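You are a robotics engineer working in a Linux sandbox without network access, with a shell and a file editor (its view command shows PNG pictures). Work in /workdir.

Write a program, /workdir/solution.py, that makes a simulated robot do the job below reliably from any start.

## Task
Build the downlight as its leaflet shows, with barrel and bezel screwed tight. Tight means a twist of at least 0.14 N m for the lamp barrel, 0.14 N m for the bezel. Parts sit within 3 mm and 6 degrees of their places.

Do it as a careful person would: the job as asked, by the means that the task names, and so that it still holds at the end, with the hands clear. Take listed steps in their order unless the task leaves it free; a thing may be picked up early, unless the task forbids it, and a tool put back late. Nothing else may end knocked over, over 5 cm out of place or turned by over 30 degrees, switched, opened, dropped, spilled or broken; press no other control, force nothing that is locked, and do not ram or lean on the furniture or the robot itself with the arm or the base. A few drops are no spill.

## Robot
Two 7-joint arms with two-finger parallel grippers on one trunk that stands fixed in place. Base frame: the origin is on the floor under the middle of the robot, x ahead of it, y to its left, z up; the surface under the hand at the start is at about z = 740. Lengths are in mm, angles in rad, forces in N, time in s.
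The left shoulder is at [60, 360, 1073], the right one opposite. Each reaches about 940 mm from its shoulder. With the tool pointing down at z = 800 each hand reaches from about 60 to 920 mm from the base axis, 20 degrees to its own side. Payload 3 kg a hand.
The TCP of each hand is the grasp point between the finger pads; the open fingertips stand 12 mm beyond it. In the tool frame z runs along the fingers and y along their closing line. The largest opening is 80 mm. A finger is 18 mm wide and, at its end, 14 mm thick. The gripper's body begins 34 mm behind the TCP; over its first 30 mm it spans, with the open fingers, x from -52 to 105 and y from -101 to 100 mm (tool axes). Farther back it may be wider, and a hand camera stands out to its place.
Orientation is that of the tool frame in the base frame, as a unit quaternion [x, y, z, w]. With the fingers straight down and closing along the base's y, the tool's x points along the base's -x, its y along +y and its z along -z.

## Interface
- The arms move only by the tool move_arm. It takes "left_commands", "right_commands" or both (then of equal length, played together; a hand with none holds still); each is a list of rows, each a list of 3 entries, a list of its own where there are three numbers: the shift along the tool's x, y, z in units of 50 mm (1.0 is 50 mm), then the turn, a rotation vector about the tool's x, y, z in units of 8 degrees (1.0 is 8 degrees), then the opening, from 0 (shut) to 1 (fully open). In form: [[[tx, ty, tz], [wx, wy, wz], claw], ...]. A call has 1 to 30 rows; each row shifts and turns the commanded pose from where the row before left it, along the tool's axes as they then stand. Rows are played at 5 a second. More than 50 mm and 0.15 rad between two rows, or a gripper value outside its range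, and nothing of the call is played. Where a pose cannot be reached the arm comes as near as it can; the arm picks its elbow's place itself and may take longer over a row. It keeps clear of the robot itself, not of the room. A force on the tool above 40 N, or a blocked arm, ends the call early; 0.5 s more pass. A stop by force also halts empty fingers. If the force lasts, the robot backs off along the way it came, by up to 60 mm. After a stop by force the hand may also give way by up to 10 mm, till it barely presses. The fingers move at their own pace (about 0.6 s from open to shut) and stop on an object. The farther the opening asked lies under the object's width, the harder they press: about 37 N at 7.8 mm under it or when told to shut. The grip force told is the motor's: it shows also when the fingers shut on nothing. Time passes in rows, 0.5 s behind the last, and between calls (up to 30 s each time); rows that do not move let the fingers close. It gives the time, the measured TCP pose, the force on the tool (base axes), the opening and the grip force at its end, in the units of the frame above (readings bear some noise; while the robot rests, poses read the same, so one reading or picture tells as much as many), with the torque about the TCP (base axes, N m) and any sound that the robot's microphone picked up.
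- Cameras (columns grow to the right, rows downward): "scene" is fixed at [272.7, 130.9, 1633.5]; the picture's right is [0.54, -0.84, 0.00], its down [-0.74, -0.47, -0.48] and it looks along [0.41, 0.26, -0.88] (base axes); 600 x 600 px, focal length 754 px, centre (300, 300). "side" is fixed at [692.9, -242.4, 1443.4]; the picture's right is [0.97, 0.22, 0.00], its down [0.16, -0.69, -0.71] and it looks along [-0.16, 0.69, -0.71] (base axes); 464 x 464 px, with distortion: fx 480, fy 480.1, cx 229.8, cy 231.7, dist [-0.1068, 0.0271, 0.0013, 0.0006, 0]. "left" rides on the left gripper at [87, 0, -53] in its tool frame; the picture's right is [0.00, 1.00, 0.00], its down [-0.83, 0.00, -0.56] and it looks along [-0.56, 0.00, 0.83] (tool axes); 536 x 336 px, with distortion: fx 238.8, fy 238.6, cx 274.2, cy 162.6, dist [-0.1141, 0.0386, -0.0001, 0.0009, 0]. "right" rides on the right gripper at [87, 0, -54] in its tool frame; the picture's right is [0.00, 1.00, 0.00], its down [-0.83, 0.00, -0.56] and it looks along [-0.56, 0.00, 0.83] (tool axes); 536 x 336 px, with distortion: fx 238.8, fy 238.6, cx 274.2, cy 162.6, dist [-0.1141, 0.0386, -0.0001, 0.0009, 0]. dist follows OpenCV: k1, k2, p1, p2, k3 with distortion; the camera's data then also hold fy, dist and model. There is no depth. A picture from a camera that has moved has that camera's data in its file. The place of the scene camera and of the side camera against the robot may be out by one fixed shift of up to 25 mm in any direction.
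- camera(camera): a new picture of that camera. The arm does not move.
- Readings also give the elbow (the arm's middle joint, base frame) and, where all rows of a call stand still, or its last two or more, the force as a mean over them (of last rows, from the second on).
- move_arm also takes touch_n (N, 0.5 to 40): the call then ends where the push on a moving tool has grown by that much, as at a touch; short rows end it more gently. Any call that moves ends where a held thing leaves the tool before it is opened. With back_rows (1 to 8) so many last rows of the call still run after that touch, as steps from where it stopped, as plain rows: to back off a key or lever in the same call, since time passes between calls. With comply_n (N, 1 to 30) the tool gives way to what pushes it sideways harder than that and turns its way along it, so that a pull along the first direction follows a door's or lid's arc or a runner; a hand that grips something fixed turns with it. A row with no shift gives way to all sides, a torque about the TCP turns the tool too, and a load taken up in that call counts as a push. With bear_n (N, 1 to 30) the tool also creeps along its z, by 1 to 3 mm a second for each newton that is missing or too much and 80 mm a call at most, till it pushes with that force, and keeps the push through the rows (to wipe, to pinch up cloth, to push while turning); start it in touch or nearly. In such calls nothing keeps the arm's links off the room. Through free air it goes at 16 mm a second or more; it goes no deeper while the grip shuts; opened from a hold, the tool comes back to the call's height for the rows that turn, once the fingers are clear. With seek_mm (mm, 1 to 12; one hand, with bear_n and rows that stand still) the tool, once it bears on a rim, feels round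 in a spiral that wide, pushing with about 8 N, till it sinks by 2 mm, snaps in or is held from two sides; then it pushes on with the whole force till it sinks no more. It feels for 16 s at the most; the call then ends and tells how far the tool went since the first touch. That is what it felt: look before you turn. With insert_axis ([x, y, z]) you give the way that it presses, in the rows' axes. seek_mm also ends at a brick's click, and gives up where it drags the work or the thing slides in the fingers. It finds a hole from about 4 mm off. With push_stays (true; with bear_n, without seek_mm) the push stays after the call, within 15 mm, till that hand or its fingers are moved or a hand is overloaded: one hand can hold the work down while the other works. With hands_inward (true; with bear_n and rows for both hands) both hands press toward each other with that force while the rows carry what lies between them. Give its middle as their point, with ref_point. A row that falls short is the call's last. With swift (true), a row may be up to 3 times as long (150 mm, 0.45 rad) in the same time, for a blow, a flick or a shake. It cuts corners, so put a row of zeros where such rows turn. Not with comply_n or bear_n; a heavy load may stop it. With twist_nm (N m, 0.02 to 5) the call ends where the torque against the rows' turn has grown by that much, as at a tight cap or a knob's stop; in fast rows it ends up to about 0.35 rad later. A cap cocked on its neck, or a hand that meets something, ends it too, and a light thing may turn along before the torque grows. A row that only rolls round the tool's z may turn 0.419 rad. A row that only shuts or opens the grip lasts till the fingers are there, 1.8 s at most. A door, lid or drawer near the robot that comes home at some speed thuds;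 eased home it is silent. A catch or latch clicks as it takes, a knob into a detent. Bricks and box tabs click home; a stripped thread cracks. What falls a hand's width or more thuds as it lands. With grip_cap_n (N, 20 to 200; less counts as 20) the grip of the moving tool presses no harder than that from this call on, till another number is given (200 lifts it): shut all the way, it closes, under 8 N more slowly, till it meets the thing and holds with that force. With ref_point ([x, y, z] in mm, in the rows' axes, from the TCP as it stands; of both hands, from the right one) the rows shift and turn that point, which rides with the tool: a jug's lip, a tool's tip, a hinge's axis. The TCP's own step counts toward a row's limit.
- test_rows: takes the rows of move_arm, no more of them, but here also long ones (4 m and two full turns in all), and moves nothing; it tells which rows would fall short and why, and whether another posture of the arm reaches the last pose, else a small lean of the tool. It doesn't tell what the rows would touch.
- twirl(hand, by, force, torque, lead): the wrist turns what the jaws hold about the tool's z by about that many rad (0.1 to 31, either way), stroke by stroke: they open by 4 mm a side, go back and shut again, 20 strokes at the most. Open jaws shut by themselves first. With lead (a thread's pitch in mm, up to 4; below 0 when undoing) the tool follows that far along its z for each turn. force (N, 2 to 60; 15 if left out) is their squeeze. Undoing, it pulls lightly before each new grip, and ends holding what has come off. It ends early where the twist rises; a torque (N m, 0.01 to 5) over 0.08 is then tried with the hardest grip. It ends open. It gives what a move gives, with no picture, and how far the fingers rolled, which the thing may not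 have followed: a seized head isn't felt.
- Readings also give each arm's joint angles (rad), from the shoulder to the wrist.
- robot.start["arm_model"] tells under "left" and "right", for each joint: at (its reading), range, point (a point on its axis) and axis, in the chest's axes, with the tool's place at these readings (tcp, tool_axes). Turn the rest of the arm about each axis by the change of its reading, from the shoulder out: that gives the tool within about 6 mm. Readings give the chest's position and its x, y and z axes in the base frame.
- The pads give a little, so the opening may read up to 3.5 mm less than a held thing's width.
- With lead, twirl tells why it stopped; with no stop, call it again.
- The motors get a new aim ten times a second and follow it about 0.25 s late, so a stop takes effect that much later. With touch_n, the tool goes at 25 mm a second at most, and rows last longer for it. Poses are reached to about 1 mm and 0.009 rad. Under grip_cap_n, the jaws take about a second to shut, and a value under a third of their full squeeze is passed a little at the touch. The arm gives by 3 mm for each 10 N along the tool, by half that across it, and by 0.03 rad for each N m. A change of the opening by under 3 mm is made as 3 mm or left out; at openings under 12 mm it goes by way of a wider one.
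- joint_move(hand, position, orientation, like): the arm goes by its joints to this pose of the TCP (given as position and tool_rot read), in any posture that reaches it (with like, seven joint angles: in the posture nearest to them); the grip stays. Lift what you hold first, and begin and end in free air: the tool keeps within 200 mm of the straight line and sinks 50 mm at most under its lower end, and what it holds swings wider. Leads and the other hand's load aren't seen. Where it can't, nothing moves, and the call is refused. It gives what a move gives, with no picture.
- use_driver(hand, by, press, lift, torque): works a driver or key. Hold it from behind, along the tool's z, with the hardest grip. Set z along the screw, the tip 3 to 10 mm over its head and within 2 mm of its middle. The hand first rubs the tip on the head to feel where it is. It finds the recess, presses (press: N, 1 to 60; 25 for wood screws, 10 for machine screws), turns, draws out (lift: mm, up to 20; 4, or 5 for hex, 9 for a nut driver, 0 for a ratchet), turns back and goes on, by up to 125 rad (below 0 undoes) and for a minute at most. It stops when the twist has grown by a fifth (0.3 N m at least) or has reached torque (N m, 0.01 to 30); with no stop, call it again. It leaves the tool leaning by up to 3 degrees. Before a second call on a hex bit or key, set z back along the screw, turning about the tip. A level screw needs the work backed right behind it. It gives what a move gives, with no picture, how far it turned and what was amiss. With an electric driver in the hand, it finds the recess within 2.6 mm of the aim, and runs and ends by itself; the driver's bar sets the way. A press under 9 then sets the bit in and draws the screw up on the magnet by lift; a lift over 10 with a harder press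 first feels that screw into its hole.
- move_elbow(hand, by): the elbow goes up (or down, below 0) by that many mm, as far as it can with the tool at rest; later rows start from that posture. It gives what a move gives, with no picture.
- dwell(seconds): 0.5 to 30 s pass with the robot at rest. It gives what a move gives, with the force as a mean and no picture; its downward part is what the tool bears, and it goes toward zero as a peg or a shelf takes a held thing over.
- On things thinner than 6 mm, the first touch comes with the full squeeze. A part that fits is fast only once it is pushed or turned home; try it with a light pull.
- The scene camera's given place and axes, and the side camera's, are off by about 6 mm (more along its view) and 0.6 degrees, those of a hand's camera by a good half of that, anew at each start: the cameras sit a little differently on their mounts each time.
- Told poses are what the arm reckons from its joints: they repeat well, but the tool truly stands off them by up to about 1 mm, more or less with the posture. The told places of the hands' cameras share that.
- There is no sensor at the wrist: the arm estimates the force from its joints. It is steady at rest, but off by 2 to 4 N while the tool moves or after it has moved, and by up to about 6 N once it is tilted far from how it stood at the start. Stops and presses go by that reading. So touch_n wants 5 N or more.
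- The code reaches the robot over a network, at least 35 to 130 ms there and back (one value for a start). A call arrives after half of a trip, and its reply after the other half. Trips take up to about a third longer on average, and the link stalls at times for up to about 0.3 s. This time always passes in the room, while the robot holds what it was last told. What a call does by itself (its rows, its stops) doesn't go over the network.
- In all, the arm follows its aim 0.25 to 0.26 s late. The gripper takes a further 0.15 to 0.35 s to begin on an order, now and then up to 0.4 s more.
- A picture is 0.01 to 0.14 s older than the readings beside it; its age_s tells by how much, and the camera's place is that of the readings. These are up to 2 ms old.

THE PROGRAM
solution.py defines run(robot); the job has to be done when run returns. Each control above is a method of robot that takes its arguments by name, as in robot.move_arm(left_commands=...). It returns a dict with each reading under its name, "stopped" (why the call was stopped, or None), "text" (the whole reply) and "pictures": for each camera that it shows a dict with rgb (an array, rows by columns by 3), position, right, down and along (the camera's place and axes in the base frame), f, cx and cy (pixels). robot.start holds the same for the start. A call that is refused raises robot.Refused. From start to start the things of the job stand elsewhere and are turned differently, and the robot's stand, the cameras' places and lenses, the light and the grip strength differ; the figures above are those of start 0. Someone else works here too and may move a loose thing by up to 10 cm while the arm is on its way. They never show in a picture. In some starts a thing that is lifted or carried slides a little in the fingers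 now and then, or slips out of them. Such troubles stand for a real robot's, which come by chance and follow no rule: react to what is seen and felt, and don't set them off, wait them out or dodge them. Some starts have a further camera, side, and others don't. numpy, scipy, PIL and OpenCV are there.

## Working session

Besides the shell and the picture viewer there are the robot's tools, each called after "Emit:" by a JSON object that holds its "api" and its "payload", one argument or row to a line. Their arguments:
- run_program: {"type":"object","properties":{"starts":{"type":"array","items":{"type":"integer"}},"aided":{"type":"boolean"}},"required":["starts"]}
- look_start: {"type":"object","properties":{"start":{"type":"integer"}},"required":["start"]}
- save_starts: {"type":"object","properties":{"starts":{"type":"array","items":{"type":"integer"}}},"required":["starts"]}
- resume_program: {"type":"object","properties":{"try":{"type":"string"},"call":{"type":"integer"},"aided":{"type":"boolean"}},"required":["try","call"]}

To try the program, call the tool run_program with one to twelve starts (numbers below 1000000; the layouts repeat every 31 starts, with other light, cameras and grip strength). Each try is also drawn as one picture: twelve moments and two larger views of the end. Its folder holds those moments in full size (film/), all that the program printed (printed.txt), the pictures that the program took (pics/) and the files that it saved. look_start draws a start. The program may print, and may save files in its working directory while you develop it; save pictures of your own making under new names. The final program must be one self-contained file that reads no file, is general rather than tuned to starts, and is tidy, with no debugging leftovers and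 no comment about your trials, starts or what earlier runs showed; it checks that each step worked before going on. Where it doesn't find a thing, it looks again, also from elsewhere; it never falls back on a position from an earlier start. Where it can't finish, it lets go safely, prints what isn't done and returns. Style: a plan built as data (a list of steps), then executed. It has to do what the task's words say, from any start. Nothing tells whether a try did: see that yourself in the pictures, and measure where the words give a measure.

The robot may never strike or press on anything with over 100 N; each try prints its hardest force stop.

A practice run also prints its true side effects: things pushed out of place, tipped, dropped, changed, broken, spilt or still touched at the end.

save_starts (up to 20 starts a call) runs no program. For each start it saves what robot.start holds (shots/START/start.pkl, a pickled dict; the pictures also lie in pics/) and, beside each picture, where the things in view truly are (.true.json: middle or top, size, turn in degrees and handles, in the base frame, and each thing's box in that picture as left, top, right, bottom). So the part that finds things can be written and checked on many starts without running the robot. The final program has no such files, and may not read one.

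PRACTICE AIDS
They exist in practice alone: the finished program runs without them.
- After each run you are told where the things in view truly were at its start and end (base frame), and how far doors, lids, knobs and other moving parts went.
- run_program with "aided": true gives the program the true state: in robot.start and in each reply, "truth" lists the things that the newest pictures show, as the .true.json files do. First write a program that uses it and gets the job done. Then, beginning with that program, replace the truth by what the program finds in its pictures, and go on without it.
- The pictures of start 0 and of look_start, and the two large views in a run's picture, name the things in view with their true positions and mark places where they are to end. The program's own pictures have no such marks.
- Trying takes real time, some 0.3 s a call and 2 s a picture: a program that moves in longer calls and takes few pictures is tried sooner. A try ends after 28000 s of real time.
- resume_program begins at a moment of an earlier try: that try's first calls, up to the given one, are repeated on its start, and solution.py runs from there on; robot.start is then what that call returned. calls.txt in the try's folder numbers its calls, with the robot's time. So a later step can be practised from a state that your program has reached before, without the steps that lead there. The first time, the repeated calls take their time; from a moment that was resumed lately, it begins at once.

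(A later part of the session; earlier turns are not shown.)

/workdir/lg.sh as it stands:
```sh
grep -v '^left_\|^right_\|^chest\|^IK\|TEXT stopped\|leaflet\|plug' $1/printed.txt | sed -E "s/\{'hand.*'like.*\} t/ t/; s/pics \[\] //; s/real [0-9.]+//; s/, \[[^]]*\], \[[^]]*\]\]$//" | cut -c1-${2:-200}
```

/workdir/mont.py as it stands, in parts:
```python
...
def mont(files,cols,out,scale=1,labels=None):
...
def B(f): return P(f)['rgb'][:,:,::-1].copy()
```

Emit:
{"api": "run_program", "payload": {
  "starts": [2],
  "aided": true
}}

```text
start 2: the program ran to its end; ended at 86 s after 57 calls; force stops 0; side effects: none; picture: runs/008_start2/film.png
truly, at the start (base frame, mm): heat sink middle [634.0, 307.0, 763.0], turned -150.0 degrees; led module middle [641.0, 227.0, 744.0], turned 75.0 degrees; spring clip middle [778.0, 339.0, 754.0], turned -57.0 degrees; spring clip middle [737.0, 404.0, 754.0], turned 123.0 degrees; reflector middle [607.0, 58.0, 750.0], turned 119.0 degrees; frosted lens middle [735.0, 175.0, 746.0], turned -84.0 degrees; lamp barrel middle [492.0, 272.0, 757.0], turned 101.0 degrees; bezel middle [708.0, 77.0, 750.0], turned 153.0 degrees; red plug middle [540.0, -22.0, 746.0], turned 90.0 degrees; green plug middle [592.0, -22.0, 746.0], turned 90.0 degrees; blue plug middle [488.0, -22.0, 746.0], turned 90.0 degrees; yellow plug middle [644.0, -22.0, 746.0], turned 90.0 degrees
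truly, at the end (base frame, mm): heat sink middle [631.0, 310.0, 763.0], turned -148.0 degrees; led module middle [641.0, 227.0, 744.0], turned 75.0 degrees; spring clip middle [671.0, 335.0, 762.0], turned 32.0 degrees; spring clip middle [596.0, 282.0, 755.0], turned -172.0 degrees; reflector middle [607.0, 58.0, 750.0], turned 119.0 degrees; frosted lens middle [735.0, 175.0, 746.0], turned -84.0 degrees; lamp barrel middle [492.0, 272.0, 757.0], turned 101.0 degrees; bezel middle [708.0, 77.0, 750.0], turned 153.0 degrees; clip holder middle [757.0, 372.0, 748.0], turned -57.0 degrees; green plug middle [592.0, -22.0, 746.0], turned 90.0 degrees; red plug middle [540.0, -22.0, 746.0], turned 90.0 degrees; yellow plug middle [644.0, -22.0, 746.0], turned 90.0 degrees; blue plug middle [488.0, -22.0, 746.0], turned 90.0 degrees; downlight leaflet middle [960.0, 279.0, 873.0], turned -89.0 degrees
0.2  0.2 -0.1] [-0.22 -0.06  0.13]
move_arm {} t 68.8 stop None pics [] real 0.6
    want [587.5 277.7 785.4] err [-0.4  0.2  0. ] [-0.22 -0.06  0.13]
move_arm {} t 71.2 stop None pics [] real 1.1
     z 784.4 err [-0.2 -0.2  0.1] [1.3, -0.6, -0.8] [0.11, 0.12, -0.09] 14.4
move_arm {} t 73.4 stop None pics [] real 1.1
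     z 783.4 err [-0.4 -0.2 -0.1] [0.9, -0.2, -0.1] [0.11, 0.12, -0.03] 14.4
move_arm {} t 75.7 stop None pics [] real 1.2
     z 782.4 err [ 0.   0.1 -0.1] [0.9, -0.2, -0.2] [0.14, 0.14, 0.03] 14.4
move_arm {} t 77.9 stop None pics [] real 1.3
     z 781.4 err [ 0.3 -0.   0.5] [0.5, -0.2, 2.6] [0.1, 0.08, 0.06] 14.4
move_arm {} t 80.1 stop None pics [] real 1.4
     z 780.4 err [ 0.3 -0.   1.3] [-0.2, -0.1, 4.7] [0.11, 0.03, 0.08] 14.4
move_arm {} t 82.3 stop None pics [] real 1.6
     z 779.4 err [ 0.6 -0.1  2. ] [-0.6, -0.1, 6.4] [0.14, 0.01, 0.07] 14.4
     T heat sink [631.0, 310.0, 763.0] -148.0 0 [740.0, 787.0]
     T led module [641.0, 227.0, 744.0] 75.0 0 [740.0, 748.0]
     T spring clip [671.0, 335.0, 762.0] 32.0 4 [751.0, 772.0]
     T spring clip [595.0, 282.0, 773.0] -150.0 1 [763.0, 782.0]
     T reflector [607.0, 58.0, 750.0] 119.0 0 [740.0, 760.0]
     T frosted lens [735.0, 175.0, 746.0] -84.0 0 [740.0, 752.0]
     T lamp barrel [492.0, 272.0, 757.0] 101.0 0 [740.0, 774.0]
     T bezel [708.0, 77.0, 750.0] 153.0 0 [740.0, 761.0]
     T clip holder [757.0, 372.0, 748.0] -57.0 0 [740.0, 756.0]
     T downlight leaflet [960.0, 279.0, 873.0] -89.0 0 [740.0, 1005.0]
move_arm {} t 84.2 stop None pics [] real 0.9
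    [[588.0, 277.7, 781.4], [-0.26, 0.966, -0.002, 0.003], [1.0, 0.0, -0.6], [0.08, 0.12, 0.12], 28.1, 0.0, [0.431, 0.513, -0.241, 2.248, 0.305, 0.401, 0.463], [273.1, 284.0, 1308.9]]
move_arm {} t 85.3 stop None pics [] real 0.4
    want [587.5 277.7 829.4] err [ 0.1 -0.1 -1.5] [-0.03  0.11  0.13]
     T heat sink [631.0, 310.0, 763.0] -148.0 0 [740.0, 786.0]
     T led module [641.0, 227.0, 744.0] 75.0 0 [740.0, 748.0]
     T spring clip [671.0, 335.0, 762.0] 32.0 4 [751.0, 772.0]
     T spring clip [596.0, 282.0, 755.0] -172.0 55 [734.0, 776.0]
     T reflector [607.0, 58.0, 750.0] 119.0 0 [740.0, 760.0]
     T frosted lens [735.0, 175.0, 746.0] -84.0 0 [740.0, 752.0]
     T lamp barrel [492.0, 272.0, 757.0] 101.0 0 [740.0, 774.0]
     T bezel [708.0, 77.0, 750.0] 153.0 0 [740.0, 761.0]
     T clip holder [757.0, 372.0, 748.0] -57.0 0 [740.0, 756.0]
     T downlight leaflet [960.0, 279.0, 873.0] -89.0 0 [740.0, 1005.0]
```

```bash
cd /workdir; d=$(ls -d runs/* | tail -1); sh lg.sh $d | grep -v "T [lrfb]\|stop None" | head -70
```

```text
    want [ 450 -330 1100] err [-0.2 -0.7  0.2] [ 0.23 -0.11  0.  ]
    [[784.2, 330.9, 829.8], [0.479, 0.878, 0.001, -0.001], [0.3, -0.7, 0.2], [0.02, -0.02, -0.2], 79.9, 0.0
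    want [783.8 330.8 799.4] err [ 0.1 -0.1  0.1] [ 0.05 -0.16 -0.23]
    want [783.8 330.8 769.4] err [-0.1 -0.1  0.2] [ 0.1  -0.05 -0.23]
    want [783.8 330.8 763.4] err [-0.1 -0.2  0.1] [ 0.1  -0.05 -0.23]
    [[783.7, 330.6, 763.5], [0.479, 0.878, 0.001, 0.001], [0.9, -0.6, 0.2], [0.0, 0.16, -0.03], 14.1, 25.1
    want [783.8 330.8 784.4] err [-0.3 -0.2 -0.3] [ 0.1  -0.05 -0.23]
    want [783.8 330.8 839.4] err [-0.2  0.  -0.2] [ 0.16  0.05 -0.23]
    [[683.9, 333.1, 819.6], [-0.257, 0.966, 0.0, -0.001], [1.5, 0.1, -0.4], [-0.01, 0.17, -0.18], 14.1, 24.9
    want [683.4 333.1 789.4] err [0.4 0.5 0.4] [-0.03  0.11 -0.09]
    want [683.4 333.1 785.4] err [ 0.3  0.5 -0.2] [-0.03  0.11 -0.2 ]
     z 784.4 err [ 0.1  0.4 -0.2] [0.3, 0.6, -0.6] [0.05, 0.08, 0.01] 14.1
     z 783.4 err [ 0.5 -0.  -0.2] [0.1, 1.2, -0.2] [-0.13, -0.06, -0.08] 14.1
     z 782.4 err [ 0.3  0.1 -0.3] [0.3, 0.9, -0.4] [-0.09, -0.02, 0.01] 14.1
     z 781.4 err [-0.3 -0.6 -0.3] [0.7, 1.6, 0.6] [-0.07, 0.15, -0.08] 14.1
     z 780.4 err [-0.2 -0.7 -0.4] [0.1, 1.4, -0.1] [-0.07, -0.14, -0.06] 14.1
     z 779.4 err [-0.   0.3 -1.5] [-0.5, 0.8, -0.8] [-0.24, -0.09, -0.19] 14.1
     z 778.4 err [-0.3  0.5 -1.6] [-0.4, 0.2, -0.5] [-0.1, -0.06, -0.15] 14.1
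     z 777.4 err [-0.2  0.7 -1.4] [-0.2, 0.5, -0.1] [-0.11, -0.04, -0.14] 14.1
     z 776.4 err [-0.2  0.4 -1.7] [0.0, 1.0, 0.2] [-0.12, 0.03, -0.08] 14.1
     z 775.4 err [-0.2  0.4 -1.5] [-0.2, 1.6, 0.5] [-0.12, -0.13, -0.05] 14.1
     z 774.4 err [-0.1  0.6 -2.2] [0.2, 1.4, 1.1] [-0.11, 0.07, -0.1] 14.1
     z 773.4 err [-0.1  0.6 -1.3] [0.0, 1.5, 2.8] [-0.14, 0.1, -0.11] 14.1
     z 772.4 err [ 0.1  0.5 -0.4] [-0.6, 1.6, 5.0] [-0.17, 0.15, -0.12] 14.1
     z 771.4 err [0.2 0.4 0.6] [-1.1, 1.8, 7.1] [-0.21, 0.21, -0.12] 14.1
     T heat sink [634.0, 306.0, 763.0] -150.0 0 [740.0, 787.0]
     T spring clip [674.0, 329.0, 763.0] 30.0 0 [754.0, 772.0]
     T spring clip [737.0, 404.0, 754.0] 123.0 0 [745.0, 763.0]
     T clip holder [757.0, 372.0, 748.0] -57.0 0 [740.0, 756.0]
    [[683.4, 333.4, 772.0], [-0.257, 0.966, -0.001, -0.003], [-0.2, 1.6, 0.1], [-0.07, 0.06, -0.1], 28.1, 0.4
    want [683.4 333.1 829.4] err [-0.8 -0.1 -3.6] [-0.22 -0.06 -0.2 ]
     T heat sink [631.0, 310.0, 763.0] -148.0 0 [740.0, 786.0]
     T spring clip [671.0, 335.0, 762.0] 32.0 4 [751.0, 772.0]
     T spring clip [737.0, 404.0, 754.0] 123.0 0 [745.0, 763.0]
     T clip holder [757.0, 372.0, 748.0] -57.0 0 [740.0, 756.0]
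    [[732.7, 410.8, 829.0], [0.477, 0.879, -0.001, 0.002], [0.1, 0.2, 0.4], [0.03, -0.05, -0.08], 28.1, 0.0
    want [733.2 410.5 799.4] err [-0.4 -0.2 -0.3] [-0.16 -0.05  0.18]
    want [733.2 410.5 769.4] err [-0.5 -0.3 -0.1] [-0.16 -0.05  0.18]
    want [733.2 410.5 763.4] err [-0.4 -0.2 -0.3] [-0.16 -0.05  0.18]
    [[732.7, 410.3, 763.0], [0.476, 0.88, -0.001, 0.001], [0.0, -0.7, -0.1], [0.04, -0.06, -0.09], 14.4, 25.1
    want [733.2 410.5 784.4] err [ 0.1  0.1 -0.4] [-0.16 -0.05  0.18]
    want [733.2 410.5 839.4] err [-0.4  0.  -0.6] [-0.26  0.01  0.13]
    [[587.8, 277.8, 819.4], [-0.255, 0.967, -0.002, -0.001], [0.3, 0.7, 0.7], [0.0, -0.03, 0.01], 14.4, 24.9
    want [587.5 277.7 789.4] err [-0.2  0.2 -0.1] [-0.22 -0.06  0.13]
    want [587.5 277.7 785.4] err [-0.4  0.2  0. ] [-0.22 -0.06  0.13]
     z 784.4 err [-0.2 -0.2  0.1] [1.3, -0.6, -0.8] [0.11, 0.12, -0.09] 14.4
     z 783.4 err [-0.4 -0.2 -0.1] [0.9, -0.2, -0.1] [0.11, 0.12, -0.03] 14.4
     z 782.4 err [ 0.   0.1 -0.1] [0.9, -0.2, -0.2] [0.14, 0.14, 0.03] 14.4
     z 781.4 err [ 0.3 -0.   0.5] [0.5, -0.2, 2.6] [0.1, 0.08, 0.06] 14.4
     z 780.4 err [ 0.3 -0.   1.3] [-0.2, -0.1, 4.7] [0.11, 0.03, 0.08] 14.4
     z 779.4 err [ 0.6 -0.1  2. ] [-0.6, -0.1, 6.4] [0.14, 0.01, 0.07] 14.4
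     T heat sink [631.0, 310.0, 763.0] -148.0 0 [740.0, 787.0]
     T spring clip [671.0, 335.0, 762.0] 32.0 4 [751.0, 772.0]
     T spring clip [595.0, 282.0, 773.0] -150.0 1 [763.0, 782.0]
     T clip holder [757.0, 372.0, 748.0] -57.0 0 [740.0, 756.0]
    [[588.0, 277.7, 781.4], [-0.26, 0.966, -0.002, 0.003], [1.0, 0.0, -0.6], [0.08, 0.12, 0.12], 28.1, 0.0
    want [587.5 277.7 829.4] err [ 0.1 -0.1 -1.5] [-0.03  0.11  0.13]
     T heat sink [631.0, 310.0, 763.0] -148.0 0 [740.0, 786.0]
     T spring clip [671.0, 335.0, 762.0] 32.0 4 [751.0, 772.0]
     T spring clip [596.0, 282.0, 755.0] -172.0 55 [734.0, 776.0]
     T clip holder [757.0, 372.0, 748.0] -57.0 0 [740.0, 756.0]
```

```bash
cd /workdir; ls; cat lib0.py; cat vis0.py; cat solution.py
```

```text
__pycache__
cal2.npy
lg.sh
lib0.py
mont.py
pics
runs
shots
solution.py
start0
t1.py
t2.py
vis0.py
import numpy as np, cv2, pickle, time
from scipy.spatial.transform import Rotation as Rot
def pose(r,h): return np.array(r[h+'_position'],float), Rot.from_quat(r[h+'_tool_rot']).as_matrix()
def down(yaw=0.,pitch=0.):
    "yaw: direction the camera looks to; pitch>0 makes the camera look more level"
    return Rot.from_euler('z',yaw,degrees=True).as_matrix()@Rot.from_euler('y',-pitch,degrees=True).as_matrix()@np.diag([-1.,1,-1])
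def rows_to(p0,R0,p1,R1,claw,step=40,ang=0.13):
    rv=Rot.from_matrix(R0.T@R1).as_rotvec()
    n=int(max(1,np.ceil(np.linalg.norm(p1-p0)/step),np.ceil(np.linalg.norm(rv)/ang)))
    out=[];R=R0
    for i in range(n):
        out.append([list(map(float,R.T@(p1-p0)/n/50)),list(map(float,np.degrees(rv/n)/8)),claw])
        R=R@Rot.from_rotvec(rv/n).as_matrix()
    return out
class Bot:
    def __init__(s,robot):
        s.robot=robot;s.r=robot.start;s.claw={h:min(1,max(0,s.r[h+'_gripper_width']/80)) for h in('left','right')};s.n=0
        s.cmd={h:pose(s.r,h) for h in('left','right')};s.v=True
    def call(s,name,**k):
        t=time.time();s.r=getattr(s.robot,name)(**k)
        r=s.r
        print(name,{a:b for a,b in k.items() if 'commands' not in a},'t',r.get('time_s'),'stop',r['stopped'],'pics',list(r.get('pictures',{})),'real %.1f'%(time.time()-t))
        return s.r
    def show(s,h='left'):
        r=s.r;print('   ',[r.get(h+'_'+k) for k in('position','tool_rot','contact_force','ft_torque','gripper_width','grasp_force','joint angles','elbow')])
    def go(s,h,p,R=None,claw=None,step=40,ang=0.13,**k):
        p0,R0=s.cmd[h]
        if claw is not None:s.claw[h]=claw
        rows=rows_to(p0,R0,np.array(p,float),R0 if R is None else R,s.claw[h],step,ang)
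        for i in range(0,len(rows),30):
            s.call('move_arm',**{h+'_commands':rows[i:i+30]},**k)
            if s.r['stopped']:break
        s.cmd[h]=pose(s.r,h) if s.r['stopped'] else (np.array(p,float),R0 if R is None else R)
        q,Q=pose(s.r,h)
        print('    want',np.round(p,1),'err',np.round(q-p,1),np.round(np.degrees(Rot.from_matrix(Q@s.cmd[h][1].T).as_rotvec()),2))
        if s.v:s.show(h)
        return s.r
    def snap(s,cam,name):
        r=s.robot.camera(camera=cam)
        pickle.dump(r,open(name+'.pkl','wb'))
        return r['pictures'][cam]
    def look(s,h,target,dist,yaw,pitch,name):
        R=down(yaw,pitch)
        cam=np.array(target)-dist*(R@np.array([-0.56,0,0.828]))
        p=cam-R@np.array([87,0,-53.])
        s.go(h,p,R); return s.snap(h,name)
def truth(r,name):
    return [t for t in r['truth'] if t['name']==name]

class Kin:
    def __init__(s,start,h):
        m=start['arm_model'][h]; s.o=np.array(start['chest position'],float)
        s.at=np.array(m['at']); s.lim=np.array(m['range']); s.pt=np.array(m['point'])+s.o; s.ax=np.array(m['axis']); s.ax/=np.linalg.norm(s.ax,axis=1)[:,None]
        s.tcp=np.array(m['tcp'])+s.o; s.R=np.array(m['tool_axes']).T
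    def fk(s,q):
        R=np.eye(3);t=np.zeros(3);P=[];A=[]
        for i in range(7):
            P.append(R@s.pt[i]+t);A.append(R@s.ax[i])
            Ri=cv2.Rodrigues(s.ax[i]*(q[i]-s.at[i]))[0]
            t=t+R@(s.pt[i]-Ri@s.pt[i]);R=R@Ri
        return R@s.tcp+t,R@s.R,np.array(P),np.array(A)
    def ik(s,p,R,q3,q0=None):
        q=np.array([0,0.4,q3,2.1,0,0.7,0] if q0 is None else q0,float);q[2]=q3
        if q0 is None:
            az=np.arctan2(p[1]-s.pt[0][1],p[0]-s.pt[0][0]); q[0]=az*s.ax[0][2]-q3*0.7
            q[6]=(np.arctan2(-R[1,0],-R[0,0])-az+0.8+np.pi)%(2*np.pi)-np.pi-0.8
        idx=[0,1,3,4,5,6]
        for it in range(60):
            x,Q,P,A=s.fk(q)
            e=np.r_[(p-x)/300,cv2.Rodrigues(R@Q.T)[0].ravel()]
            if np.abs(e).max()<2e-4: return q
            J=np.r_[np.cross(A,x-P).T/300,A.T][:,idx]
            d=np.linalg.solve(J.T@J+1e-4*np.eye(6),J.T@e); q[idx]+=d*min(1,0.4/np.abs(d).max())
            q=np.clip(q,s.lim[:,0],s.lim[:,1])
def jm(b,K,h,p,R,q3):
    q=K.ik(np.array(p,float),R,q3)
    print('IK',None if q is None else np.round(q,3))
    if q is None: return
    try: b.call('joint_move',hand=h,position=list(map(float,p)),orientation=list(map(float,Rot.from_matrix(R).as_quat())),like=list(map(float,q)))
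    except b.robot.Refused as e: print('REFUSED',e); return
    b.cmd[h]=(np.array(p,float),R); b.show(h)
def rel(b,h,p,R=None,claw=None,step=40,ang=.13,still=0,**k):
    "rows from the measured pose"
    p0,R0=pose(b.r,h)
    if claw is not None:b.claw[h]=claw
    rows=rows_to(p0,R0,np.array(p,float),R0 if R is None else R,b.claw[h],step,ang)+[[[0,0,0],[0,0,0],b.claw[h]]]*still
    b.call('move_arm',**{h+'_commands':rows},**k)
    b.cmd[h]=pose(b.r,h)
    print('     err',np.round(pose(b.r,h)[0]-p,1));b.show(h);extra(b.r)
def extra(r):
    for l in r['text'].split('\n'):
        if not l.startswith(('left_','right_','chest','time_s','left joints','right joints')): print('     TEXT',l)
def still(b,h,n=1,claw=None,**k):
    if claw is not None:b.claw[h]=claw
    b.call('move_arm',**{h+'_commands':[[[0,0,0],[0,0,0],b.claw[h]]]*n},**k);b.show(h);extra(b.r)
def tr(r):
    for t in r['truth']:
        if 'plug' not in t['name']: print('     T',t['name'],t['centre'],t['yaw'],t['tilt'],t['foot_top_z'])
def u(a): return np.array([np.cos(np.radians(a)),np.sin(np.radians(a)),0])
Z=np.array([0,0,1.])
def path(b,h,pts,R=None,**k):
    p0,R0=b.cmd[h];rows=[]
    for p in pts:
        R1=R0
        if isinstance(p,tuple): p,R1=p
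        rows+=rows_to(p0,R0,p,R1,b.claw[h],45,.149);p0=p;R0=R1
    b.call('move_arm',**{h+'_commands':rows},**k);b.cmd[h]=(p0,R0)
    print('     z %.1f'%p0[2],'err',np.round(pose(b.r,h)[0]-p0,1),b.r[h+'_contact_force'],b.r[h+'_ft_torque'],b.r[h+'_gripper_width']);extra(b.r)
import numpy as np, cv2, pickle
from scipy.spatial.transform import Rotation as Rot
from scipy.optimize import least_squares
from scipy.ndimage import map_coordinates, gaussian_filter
class View:
    def __init__(s,pic,cal=np.zeros(6)):
        s.pic=pic; s.rgb=pic['rgb']
        C=np.array([pic['right'],pic['down'],pic['along']],float).T
        u,_,vt=np.linalg.svd(C); s.R0=u@vt; s.t0=np.array(pic['position'],float)
        s.f=np.array([pic['f'],pic.get('fy',pic['f'])]); s.c=np.array([pic['cx'],pic['cy']]); s.d=np.array(pic.get('dist',np.zeros(5)),float)
        s.set(cal); s.img=s.rgb.astype(np.float32)
    def set(s,cal):
        s.R=s.R0@Rot.from_rotvec(np.asarray(cal[3:6])*1e-2).as_matrix(); s.t=s.t0+s.R0@cal[:3]
    def project(s,P):
        q=(np.asarray(P,float)-s.t)@s.R; x=q[...,0]/q[...,2]; y=q[...,1]/q[...,2]
        k1,k2,p1,p2,k3=s.d; r=x*x+y*y; g=1+r*(k1+r*(k2+r*k3))
        return np.stack([x*g+2*p1*x*y+p2*(r+2*x*x),y*g+p1*(r+2*y*y)+2*p2*x*y],-1)*s.f+s.c
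    def ray(s,uv):
        K=np.array([[s.f[0],0,s.c[0]],[0,s.f[1],s.c[1]],[0,0,1]])
        xy=cv2.undistortPointsIter(np.array(uv,float).reshape(-1,1,2),K,s.d,None,None,(3,30,1e-8)).reshape(-1,2)
        return np.c_[xy,np.ones(len(xy))]@s.R.T
    def onz(s,uv,z):
        d=s.ray(uv); return s.t+d*((z-s.t[2])/d[:,2])[:,None]
    def ortho(s,c,half,res,z,yaw=0):
        g=np.arange(-half,half+1e-6,res); X,Y=np.meshgrid(g,-g)
        a=np.radians(yaw)
        P=np.stack([c[0]+X*np.cos(a)-Y*np.sin(a),c[1]+X*np.sin(a)+Y*np.cos(a),np.full_like(X,z)],-1)
        uv=s.project(P).astype(np.float32)
        return cv2.remap(s.rgb,uv[...,0],uv[...,1],cv2.INTER_CUBIC)
def V(f,cal=np.zeros(6)):
    r=pickle.load(open(f,'rb')); return View(list(r['pictures'].values())[0],cal)
def circle(x,y,z,r,n=72,a0=0,a1=2*np.pi):
    a=np.linspace(a0,a1,n,endpoint=False)
    return np.c_[x+r*np.cos(a),y+r*np.sin(a),np.full(n,z)],np.c_[np.cos(a),np.sin(a),0*a]
def edges(v,P,N,reach):
    uv=v.project(P); T=np.cross([0,0,1],N); t=v.project(P+0.01*T)-uv; n=np.c_[t[:,1],-t[:,0]]; n/=np.linalg.norm(n,axis=1)[:,None]
    n*=np.sign(((v.project(P+0.01*N)-uv)*n).sum(1))[:,None]
    s=np.arange(-reach-1,reach+1.01,0.25); q=uv[:,None]+s[None,:,None]*n[:,None]
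    pr=np.stack([map_coordinates(v.img[...,k],[q[...,1],q[...,0]],order=3,mode='nearest') for k in range(3)],-1)
    g=np.linalg.norm(pr[:,4:]-pr[:,:-4],axis=-1); s=s[2:-2]
    i=np.clip(g.argmax(1),1,len(s)-2); k=np.arange(len(P))
    a,b,c=g[k,i-1],g[k,i],g[k,i+1]; off=s[i]+0.25*np.clip(0.5*(a-c)/np.minimum(a-2*b+c,-1e-6),-1,1)
    return uv+off[:,None]*n,n,b
def draw(v,curves,c,half=60,k=5):
    uv=v.project(np.array(c,float)); x0,y0=int(uv[0])-half,int(uv[1])-half
    M=np.array([[k,0,-k*x0],[0,k,-k*y0]],float)
    im=cv2.warpAffine(v.rgb[:,:,::-1],M,(2*half*k,2*half*k),flags=cv2.INTER_CUBIC)
    for P in curves:
        for p in (v.project(P)-[x0,y0])*k: cv2.circle(im,(int(round(p[0])),int(round(p[1]))),1,(0,0,255),-1)
    return im
def grid(im,half,res,g=False):
    im=im[:,:,::-1].copy()
    if g: im=(255*(im/255.)**0.5).astype(np.uint8)
    for m in range(-int(half)//5*5,int(half)+1,5):
        p=int(round((m+half)/res))
        for q in range(-int(half)//5*5,int(half)+1,5):
            cv2.circle(im,(p,int(round((q+half)/res))),2 if m%10==0 and q%10==0 else 1,(0,0,255) if m and q else (0,255,0),-1)
    return im
def vort(v,c,yaw,half=40,res=0.125,zc=765,off=0):
    g=np.arange(-half,half+1e-6,res); X,Y=np.meshgrid(g,-g);a=np.radians(yaw)
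    P=np.stack([c[0]+X*np.cos(a)-off*np.sin(a),c[1]+X*np.sin(a)+off*np.cos(a),zc+Y],-1)
    uv=v.project(P).astype(np.float32)
    return cv2.remap(v.rgb,uv[...,0],uv[...,1],cv2.INTER_CUBIC)
import sys; sys.path.insert(0,'/workdir')
from lib0 import *
def run(robot):
    b=Bot(robot);K=Kin(robot.start,'left');L='left';b.v=False
    b.go('right',[450,-330,1100],down())
    hs=np.array([635.43,305.43,739.4])
    for k,(c,yaw,py) in enumerate((([779.4,337.5,739.4],-57,30),([738.4,402.5,739.4],123,-150))):
        c=np.array(c)+(9.5 if k else 8)*u(yaw)
        ty=-57
        jm(b,K,L,c+Z*90,down(ty),-0.3)
        b.go(L,c+Z*60,claw=0.35)
        b.go(L,c+Z*30)
        b.go(L,c+Z*24,step=2)
        still(b,L,2,claw=0)
        b.go(L,c+Z*45,step=3); b.snap(L,f'up{k}')
        b.go(L,c+Z*100)
        t=hs+u(py)*(28.5+26.9)
        jm(b,K,L,t+Z*80,down(30),-0.3)
        b.go(L,t+Z*50);b.go(L,t+Z*46); b.snap(L,f'hovb{k}')
        z=46
        for i in range(14):
            pts=[]
            for j in range(6):
                z-=1/6; pts.append(t+Z*z+(0.5*u(60*j) if j<5 and i<5 else 0))
            path(b,L,pts+[pts[-1]]*2)
            if b.r['left_position'][2]-pts[-1][2]>1.6: break
        tr(b.robot.camera(camera=L));b.snap(L,f'in{k}')
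        if i<5: return
        still(b,L,1,claw=0.35)
        b.go(L,t+Z*90); tr(b.robot.camera(camera=L)); b.snap(L,f'out{k}')
```

View /workdir/start0/pics/000_scene.png

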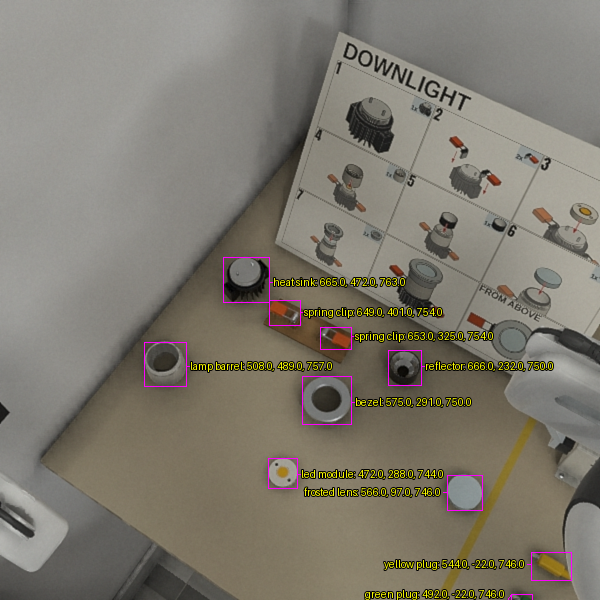

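```bash
cd /workdir; ls pics runs runs/008_start2; cat mont.py lg.sh; cat runs/008_start2/calls.txt; cat shots/2/pics/000_scene.true.json | head -80
```

```text
pics:
l.png
m1.png
m2.png

runs:
003_start2
004_start2
005_start1
006_start2
007_start2
008_start2

runs/008_start2:
calls.txt
film
film.png
hovb0.pkl
hovb1.pkl
in0.pkl
in1.pkl
out0.pkl
out1.pkl
pics
printed.txt
solution.py
up0.pkl
up1.pkl
import sys,cv2,numpy as np
def mont(files,cols,out,scale=1,labels=None):
    ims=[cv2.imread(f) if isinstance(f,str) else f for f in files]
    ims=[i if i is not None else np.zeros((10,10,3),np.uint8) for i in ims]
    if scale!=1: ims=[cv2.resize(i,None,fx=scale,fy=scale,interpolation=cv2.INTER_CUBIC if scale>1 else cv2.INTER_AREA) for i in ims]
    h=max(i.shape[0] for i in ims);w=max(i.shape[1] for i in ims)
    rows=(len(ims)+cols-1)//cols
    M=np.zeros((rows*h,cols*w,3),np.uint8)
    for k,i in enumerate(ims):
        y,x=k//cols*h,k%cols*w
        M[y:y+i.shape[0],x:x+i.shape[1]]=i
        if labels: cv2.putText(M,str(labels[k]),(x+3,y+14),0,0.5,(0,255,255),1)
    cv2.imwrite(out,M)
import pickle
def P(f):
    r=pickle.load(open(f,'rb')); return list(r['pictures'].values())[0]
def B(f): return P(f)['rgb'][:,:,::-1].copy()
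grep -v '^left_\|^right_\|^chest\|^IK\|TEXT stopped\|leaflet\|plug' $1/printed.txt | sed -E "s/\{'hand.*'like.*\} t/ t/; s/pics \[\] //; s/real [0-9.]+//; s/, \[[^]]*\], \[[^]]*\]\]$//" | cut -c1-${2:-200}
1 2.4 s move_arm
2 6.0 s joint_move
3 7.3 s move_arm
4 8.3 s move_arm
5 9.5 s move_arm
6 10.9 s move_arm
7 12.9 s move_arm
8 13.1 s camera
9 14.1 s move_arm
10 16.9 s joint_move
11 17.7 s move_arm
12 18.5 s move_arm
13 18.7 s camera
14 20.9 s move_arm
15 23.1 s move_arm
16 25.4 s move_arm
17 27.6 s move_arm
18 29.8 s move_arm
19 32.0 s move_arm
20 34.3 s move_arm
21 36.5 s move_arm
22 38.7 s move_arm
23 41.0 s move_arm
24 43.2 s move_arm
25 45.4 s move_arm
26 47.6 s move_arm
27 49.9 s move_arm
28 50.0 s camera
29 50.1 s camera
30 51.8 s move_arm
31 52.8 s move_arm
32 52.9 s camera
33 53.1 s camera
34 56.1 s joint_move
35 57.1 s move_arm
36 58.0 s move_arm
37 59.3 s move_arm
38 60.7 s move_arm
39 62.7 s move_arm
40 62.8 s camera
41 63.9 s move_arm
42 67.0 s joint_move
43 68.0 s move_arm
44 68.8 s move_arm
45 69.0 s camera
46 71.2 s move_arm
47 73.4 s move_arm
48 75.7 s move_arm
49 77.9 s move_arm
50 80.1 s move_arm
51 82.3 s move_arm
52 82.5 s camera
53 82.6 s camera
54 84.2 s move_arm
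55 85.3 s move_arm
56 85.4 s camera
57 85.5 s camera
{"time_s": 0.0, "things": [{"name": "heat sink", "centre": [634.0, 307.0, 763.0], "size": [64.0, 50.0, 46.0], "yaw": -150.0, "tilt": 0, "foot_top_z": [740.0, 786.0], "box": [231, 305, 263, 345]}, {"name": "led module", "centre": [641.0, 227.0, 744.0], "size": [34.0, 34.0, 8.0], "yaw": 75.0, "tilt": 0, "foot_top_z": [740.0, 748.0], "box": [285, 309, 306, 330]}, {"name": "spring clip", "centre": [778.0, 339.0, 754.0], "size": [39.0, 15.0, 18.0], "yaw": -57.0, "tilt": 0, "foot_top_z": [745.0, 763.0], "box": [212, 232, 236, 252]}, {"name": "spring clip", "centre": [737.0, 404.0, 754.0], "size": [39.0, 15.0, 18.0], "yaw": 123.0, "tilt": 0, "foot_top_z": [745.0, 763.0], "box": [174, 258, 198, 277]}, {"name": "reflector", "centre": [607.0, 58.0, 750.0], "size": [40.0, 40.0, 20.0], "yaw": 119.0, "tilt": 0, "foot_top_z": [740.0, 760.0], "box": [388, 320, 413, 347]}, {"name": "frosted lens", "centre": [735.0, 175.0, 746.0], "size": [40.0, 40.0, 12.0], "yaw": -84.0, "tilt": 0, "foot_top_z": [740.0, 752.0], "box": [312, 251, 336, 275]}, {"name": "lamp barrel", "centre": [492.0, 272.0, 757.0], "size": [48.0, 48.0, 34.0], "yaw": 101.0, "tilt": 0, "foot_top_z": [740.0, 774.0], "box": [257, 394, 288, 427]}, {"name": "bezel", "centre": [708.0, 77.0, 750.0], "size": [60.0, 60.0, 21.0], "yaw": 153.0, "tilt": 0, "foot_top_z": [740.0, 761.0], "box": [366, 256, 403, 291]}, {"name": "red plug", "centre": [540.0, -22.0, 746.0], "size": [13.0, 13.0, 50.0], "yaw": 90.0, "tilt": 90, "foot_top_z": [740.0, 753.0], "box": [438, 367, 469, 376]}, {"name": "green plug", "centre": [592.0, -22.0, 746.0], "size": [13.0, 13.0, 50.0], "yaw": 90.0, "tilt": 90, "foot_top_z": [740.0, 753.0], "box": [435, 335, 465, 345]}, {"name": "blue plug", "centre": [488.0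, -22.0, 746.0], "size": [13.0, 13.0, 50.0], "yaw": 90.0, "tilt": 90, "foot_top_z": [740.0, 753.0], "box": [442, 399, 473, 408]}, {"name": "yellow plug", "centre": [644.0, -22.0, 746.0], "size": [13.0, 13.0, 50.0], "yaw": 90.0, "tilt": 90, "foot_top_z": [740.0, 753.0]}]}
```

```bash
cd /workdir; ls runs/*/ | head -120; python -c "
from mont import *
mont([B('runs/008_start2/%s.pkl'%n) for n in ['up0','hovb0','in0','out0']],2,'pics/m1.png',1.6)"; sed -n 1,200p runs/008_start2/printed.txt | tail -30 | cut -c1-250
```

```text
runs/003_start2/:
a1.pkl
a10.pkl
a11.pkl
a12.pkl
a13.pkl
a14.pkl
a2.pkl
a3.pkl
a4.pkl
a5.pkl
a6.pkl
a7.pkl
a8.pkl
a9.pkl
calls.txt
film
film.png
pics
printed.txt
solution.py

runs/004_start2/:
bar0.pkl
bar1.pkl
bar2.pkl
bar3.pkl
bez0.pkl
bez1.pkl
bez2.pkl
bez3.pkl
calls.txt
clip0.pkl
clip1.pkl
clip2.pkl
clip3.pkl
clip4.pkl
film
film.png
hs0.pkl
hs1.pkl
hs10.pkl
hs11.pkl
hs12.pkl
hs2.pkl
hs3.pkl
hs4.pkl
hs5.pkl
hs6.pkl
hs7.pkl
hs8.pkl
hs9.pkl
led0.pkl
led1.pkl
led2.pkl
led3.pkl
lens0.pkl
lens1.pkl
lens2.pkl
lens3.pkl
over0.pkl
over1.pkl
pics
printed.txt
ref0.pkl
ref1.pkl
ref2.pkl
ref3.pkl
solution.py

runs/005_start1/:
calls.txt
film
film.png
hand0.pkl
hand1.pkl
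hand2.pkl
hand3.pkl
pics
printed.txt
solution.py

runs/006_start2/:
at0.pkl
at1.pkl
calls.txt
film
film.png
hov0.pkl
hov1.pkl
hovb0.pkl
hovb1.pkl
in0.pkl
in1.pkl
pics
pre0.pkl
pre1.pkl
printed.txt
shut0.pkl
shut1.pkl
side0.pkl
side1.pkl
solution.py
up0.pkl
up1.pkl

runs/007_start2/:
calls.txt
film
film.png
pics
printed.txt
solution.py

runs/008_start2/:
calls.txt
film
film.png
hovb0.pkl
hovb1.pkl
move_arm {} t 77.9 stop None pics [] real 1.3
     z 781.4 err [ 0.3 -0.   0.5] [0.5, -0.2, 2.6] [0.1, 0.08, 0.06] 14.4
move_arm {} t 80.1 stop None pics [] real 1.4
     z 780.4 err [ 0.3 -0.   1.3] [-0.2, -0.1, 4.7] [0.11, 0.03, 0.08] 14.4
move_arm {} t 82.3 stop None pics [] real 1.6
     z 779.4 err [ 0.6 -0.1  2. ] [-0.6, -0.1, 6.4] [0.14, 0.01, 0.07] 14.4
     T heat sink [631.0, 310.0, 763.0] -148.0 0 [740.0, 787.0]
     T led module [641.0, 227.0, 744.0] 75.0 0 [740.0, 748.0]
     T spring clip [671.0, 335.0, 762.0] 32.0 4 [751.0, 772.0]
     T spring clip [595.0, 282.0, 773.0] -150.0 1 [763.0, 782.0]
     T reflector [607.0, 58.0, 750.0] 119.0 0 [740.0, 760.0]
     T frosted lens [735.0, 175.0, 746.0] -84.0 0 [740.0, 752.0]
     T lamp barrel [492.0, 272.0, 757.0] 101.0 0 [740.0, 774.0]
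     T bezel [708.0, 77.0, 750.0] 153.0 0 [740.0, 761.0]
     T clip holder [757.0, 372.0, 748.0] -57.0 0 [740.0, 756.0]
     T downlight leaflet [960.0, 279.0, 873.0] -89.0 0 [740.0, 1005.0]
move_arm {} t 84.2 stop None pics [] real 0.9
    [[588.0, 277.7, 781.4], [-0.26, 0.966, -0.002, 0.003], [1.0, 0.0, -0.6], [0.08, 0.12, 0.12], 28.1, 0.0, [0.431, 0.513, -0.241, 2.248, 0.305, 0.401, 0.463], [273.1, 284.0, 1308.9]]
move_arm {} t 85.3 stop None pics [] real 0.4
    want [587.5 277.7 829.4] err [ 0.1 -0.1 -1.5] [-0.03  0.11  0.13]
     T heat sink [631.0, 310.0, 763.0] -148.0 0 [740.0, 786.0]
     T led module [641.0, 227.0, 744.0] 75.0 0 [740.0, 748.0]
     T spring clip [671.0, 335.0, 762.0] 32.0 4 [751.0, 772.0]
     T spring clip [596.0, 282.0, 755.0] -172.0 55 [734.0, 776.0]
     T reflector [607.0, 58.0, 750.0] 119.0 0 [740.0, 760.0]
     T frosted lens [735.0, 175.0, 746.0] -84.0 0 [740.0, 752.0]
     T lamp barrel [492.0, 272.0, 757.0] 101.0 0 [740.0, 774.0]
     T bezel [708.0, 77.0, 750.0] 153.0 0 [740.0, 761.0]
     T clip holder [757.0, 372.0, 748.0] -57.0 0 [740.0, 756.0]
     T downlight leaflet [960.0, 279.0, 873.0] -89.0 0 [740.0, 1005.0]
```

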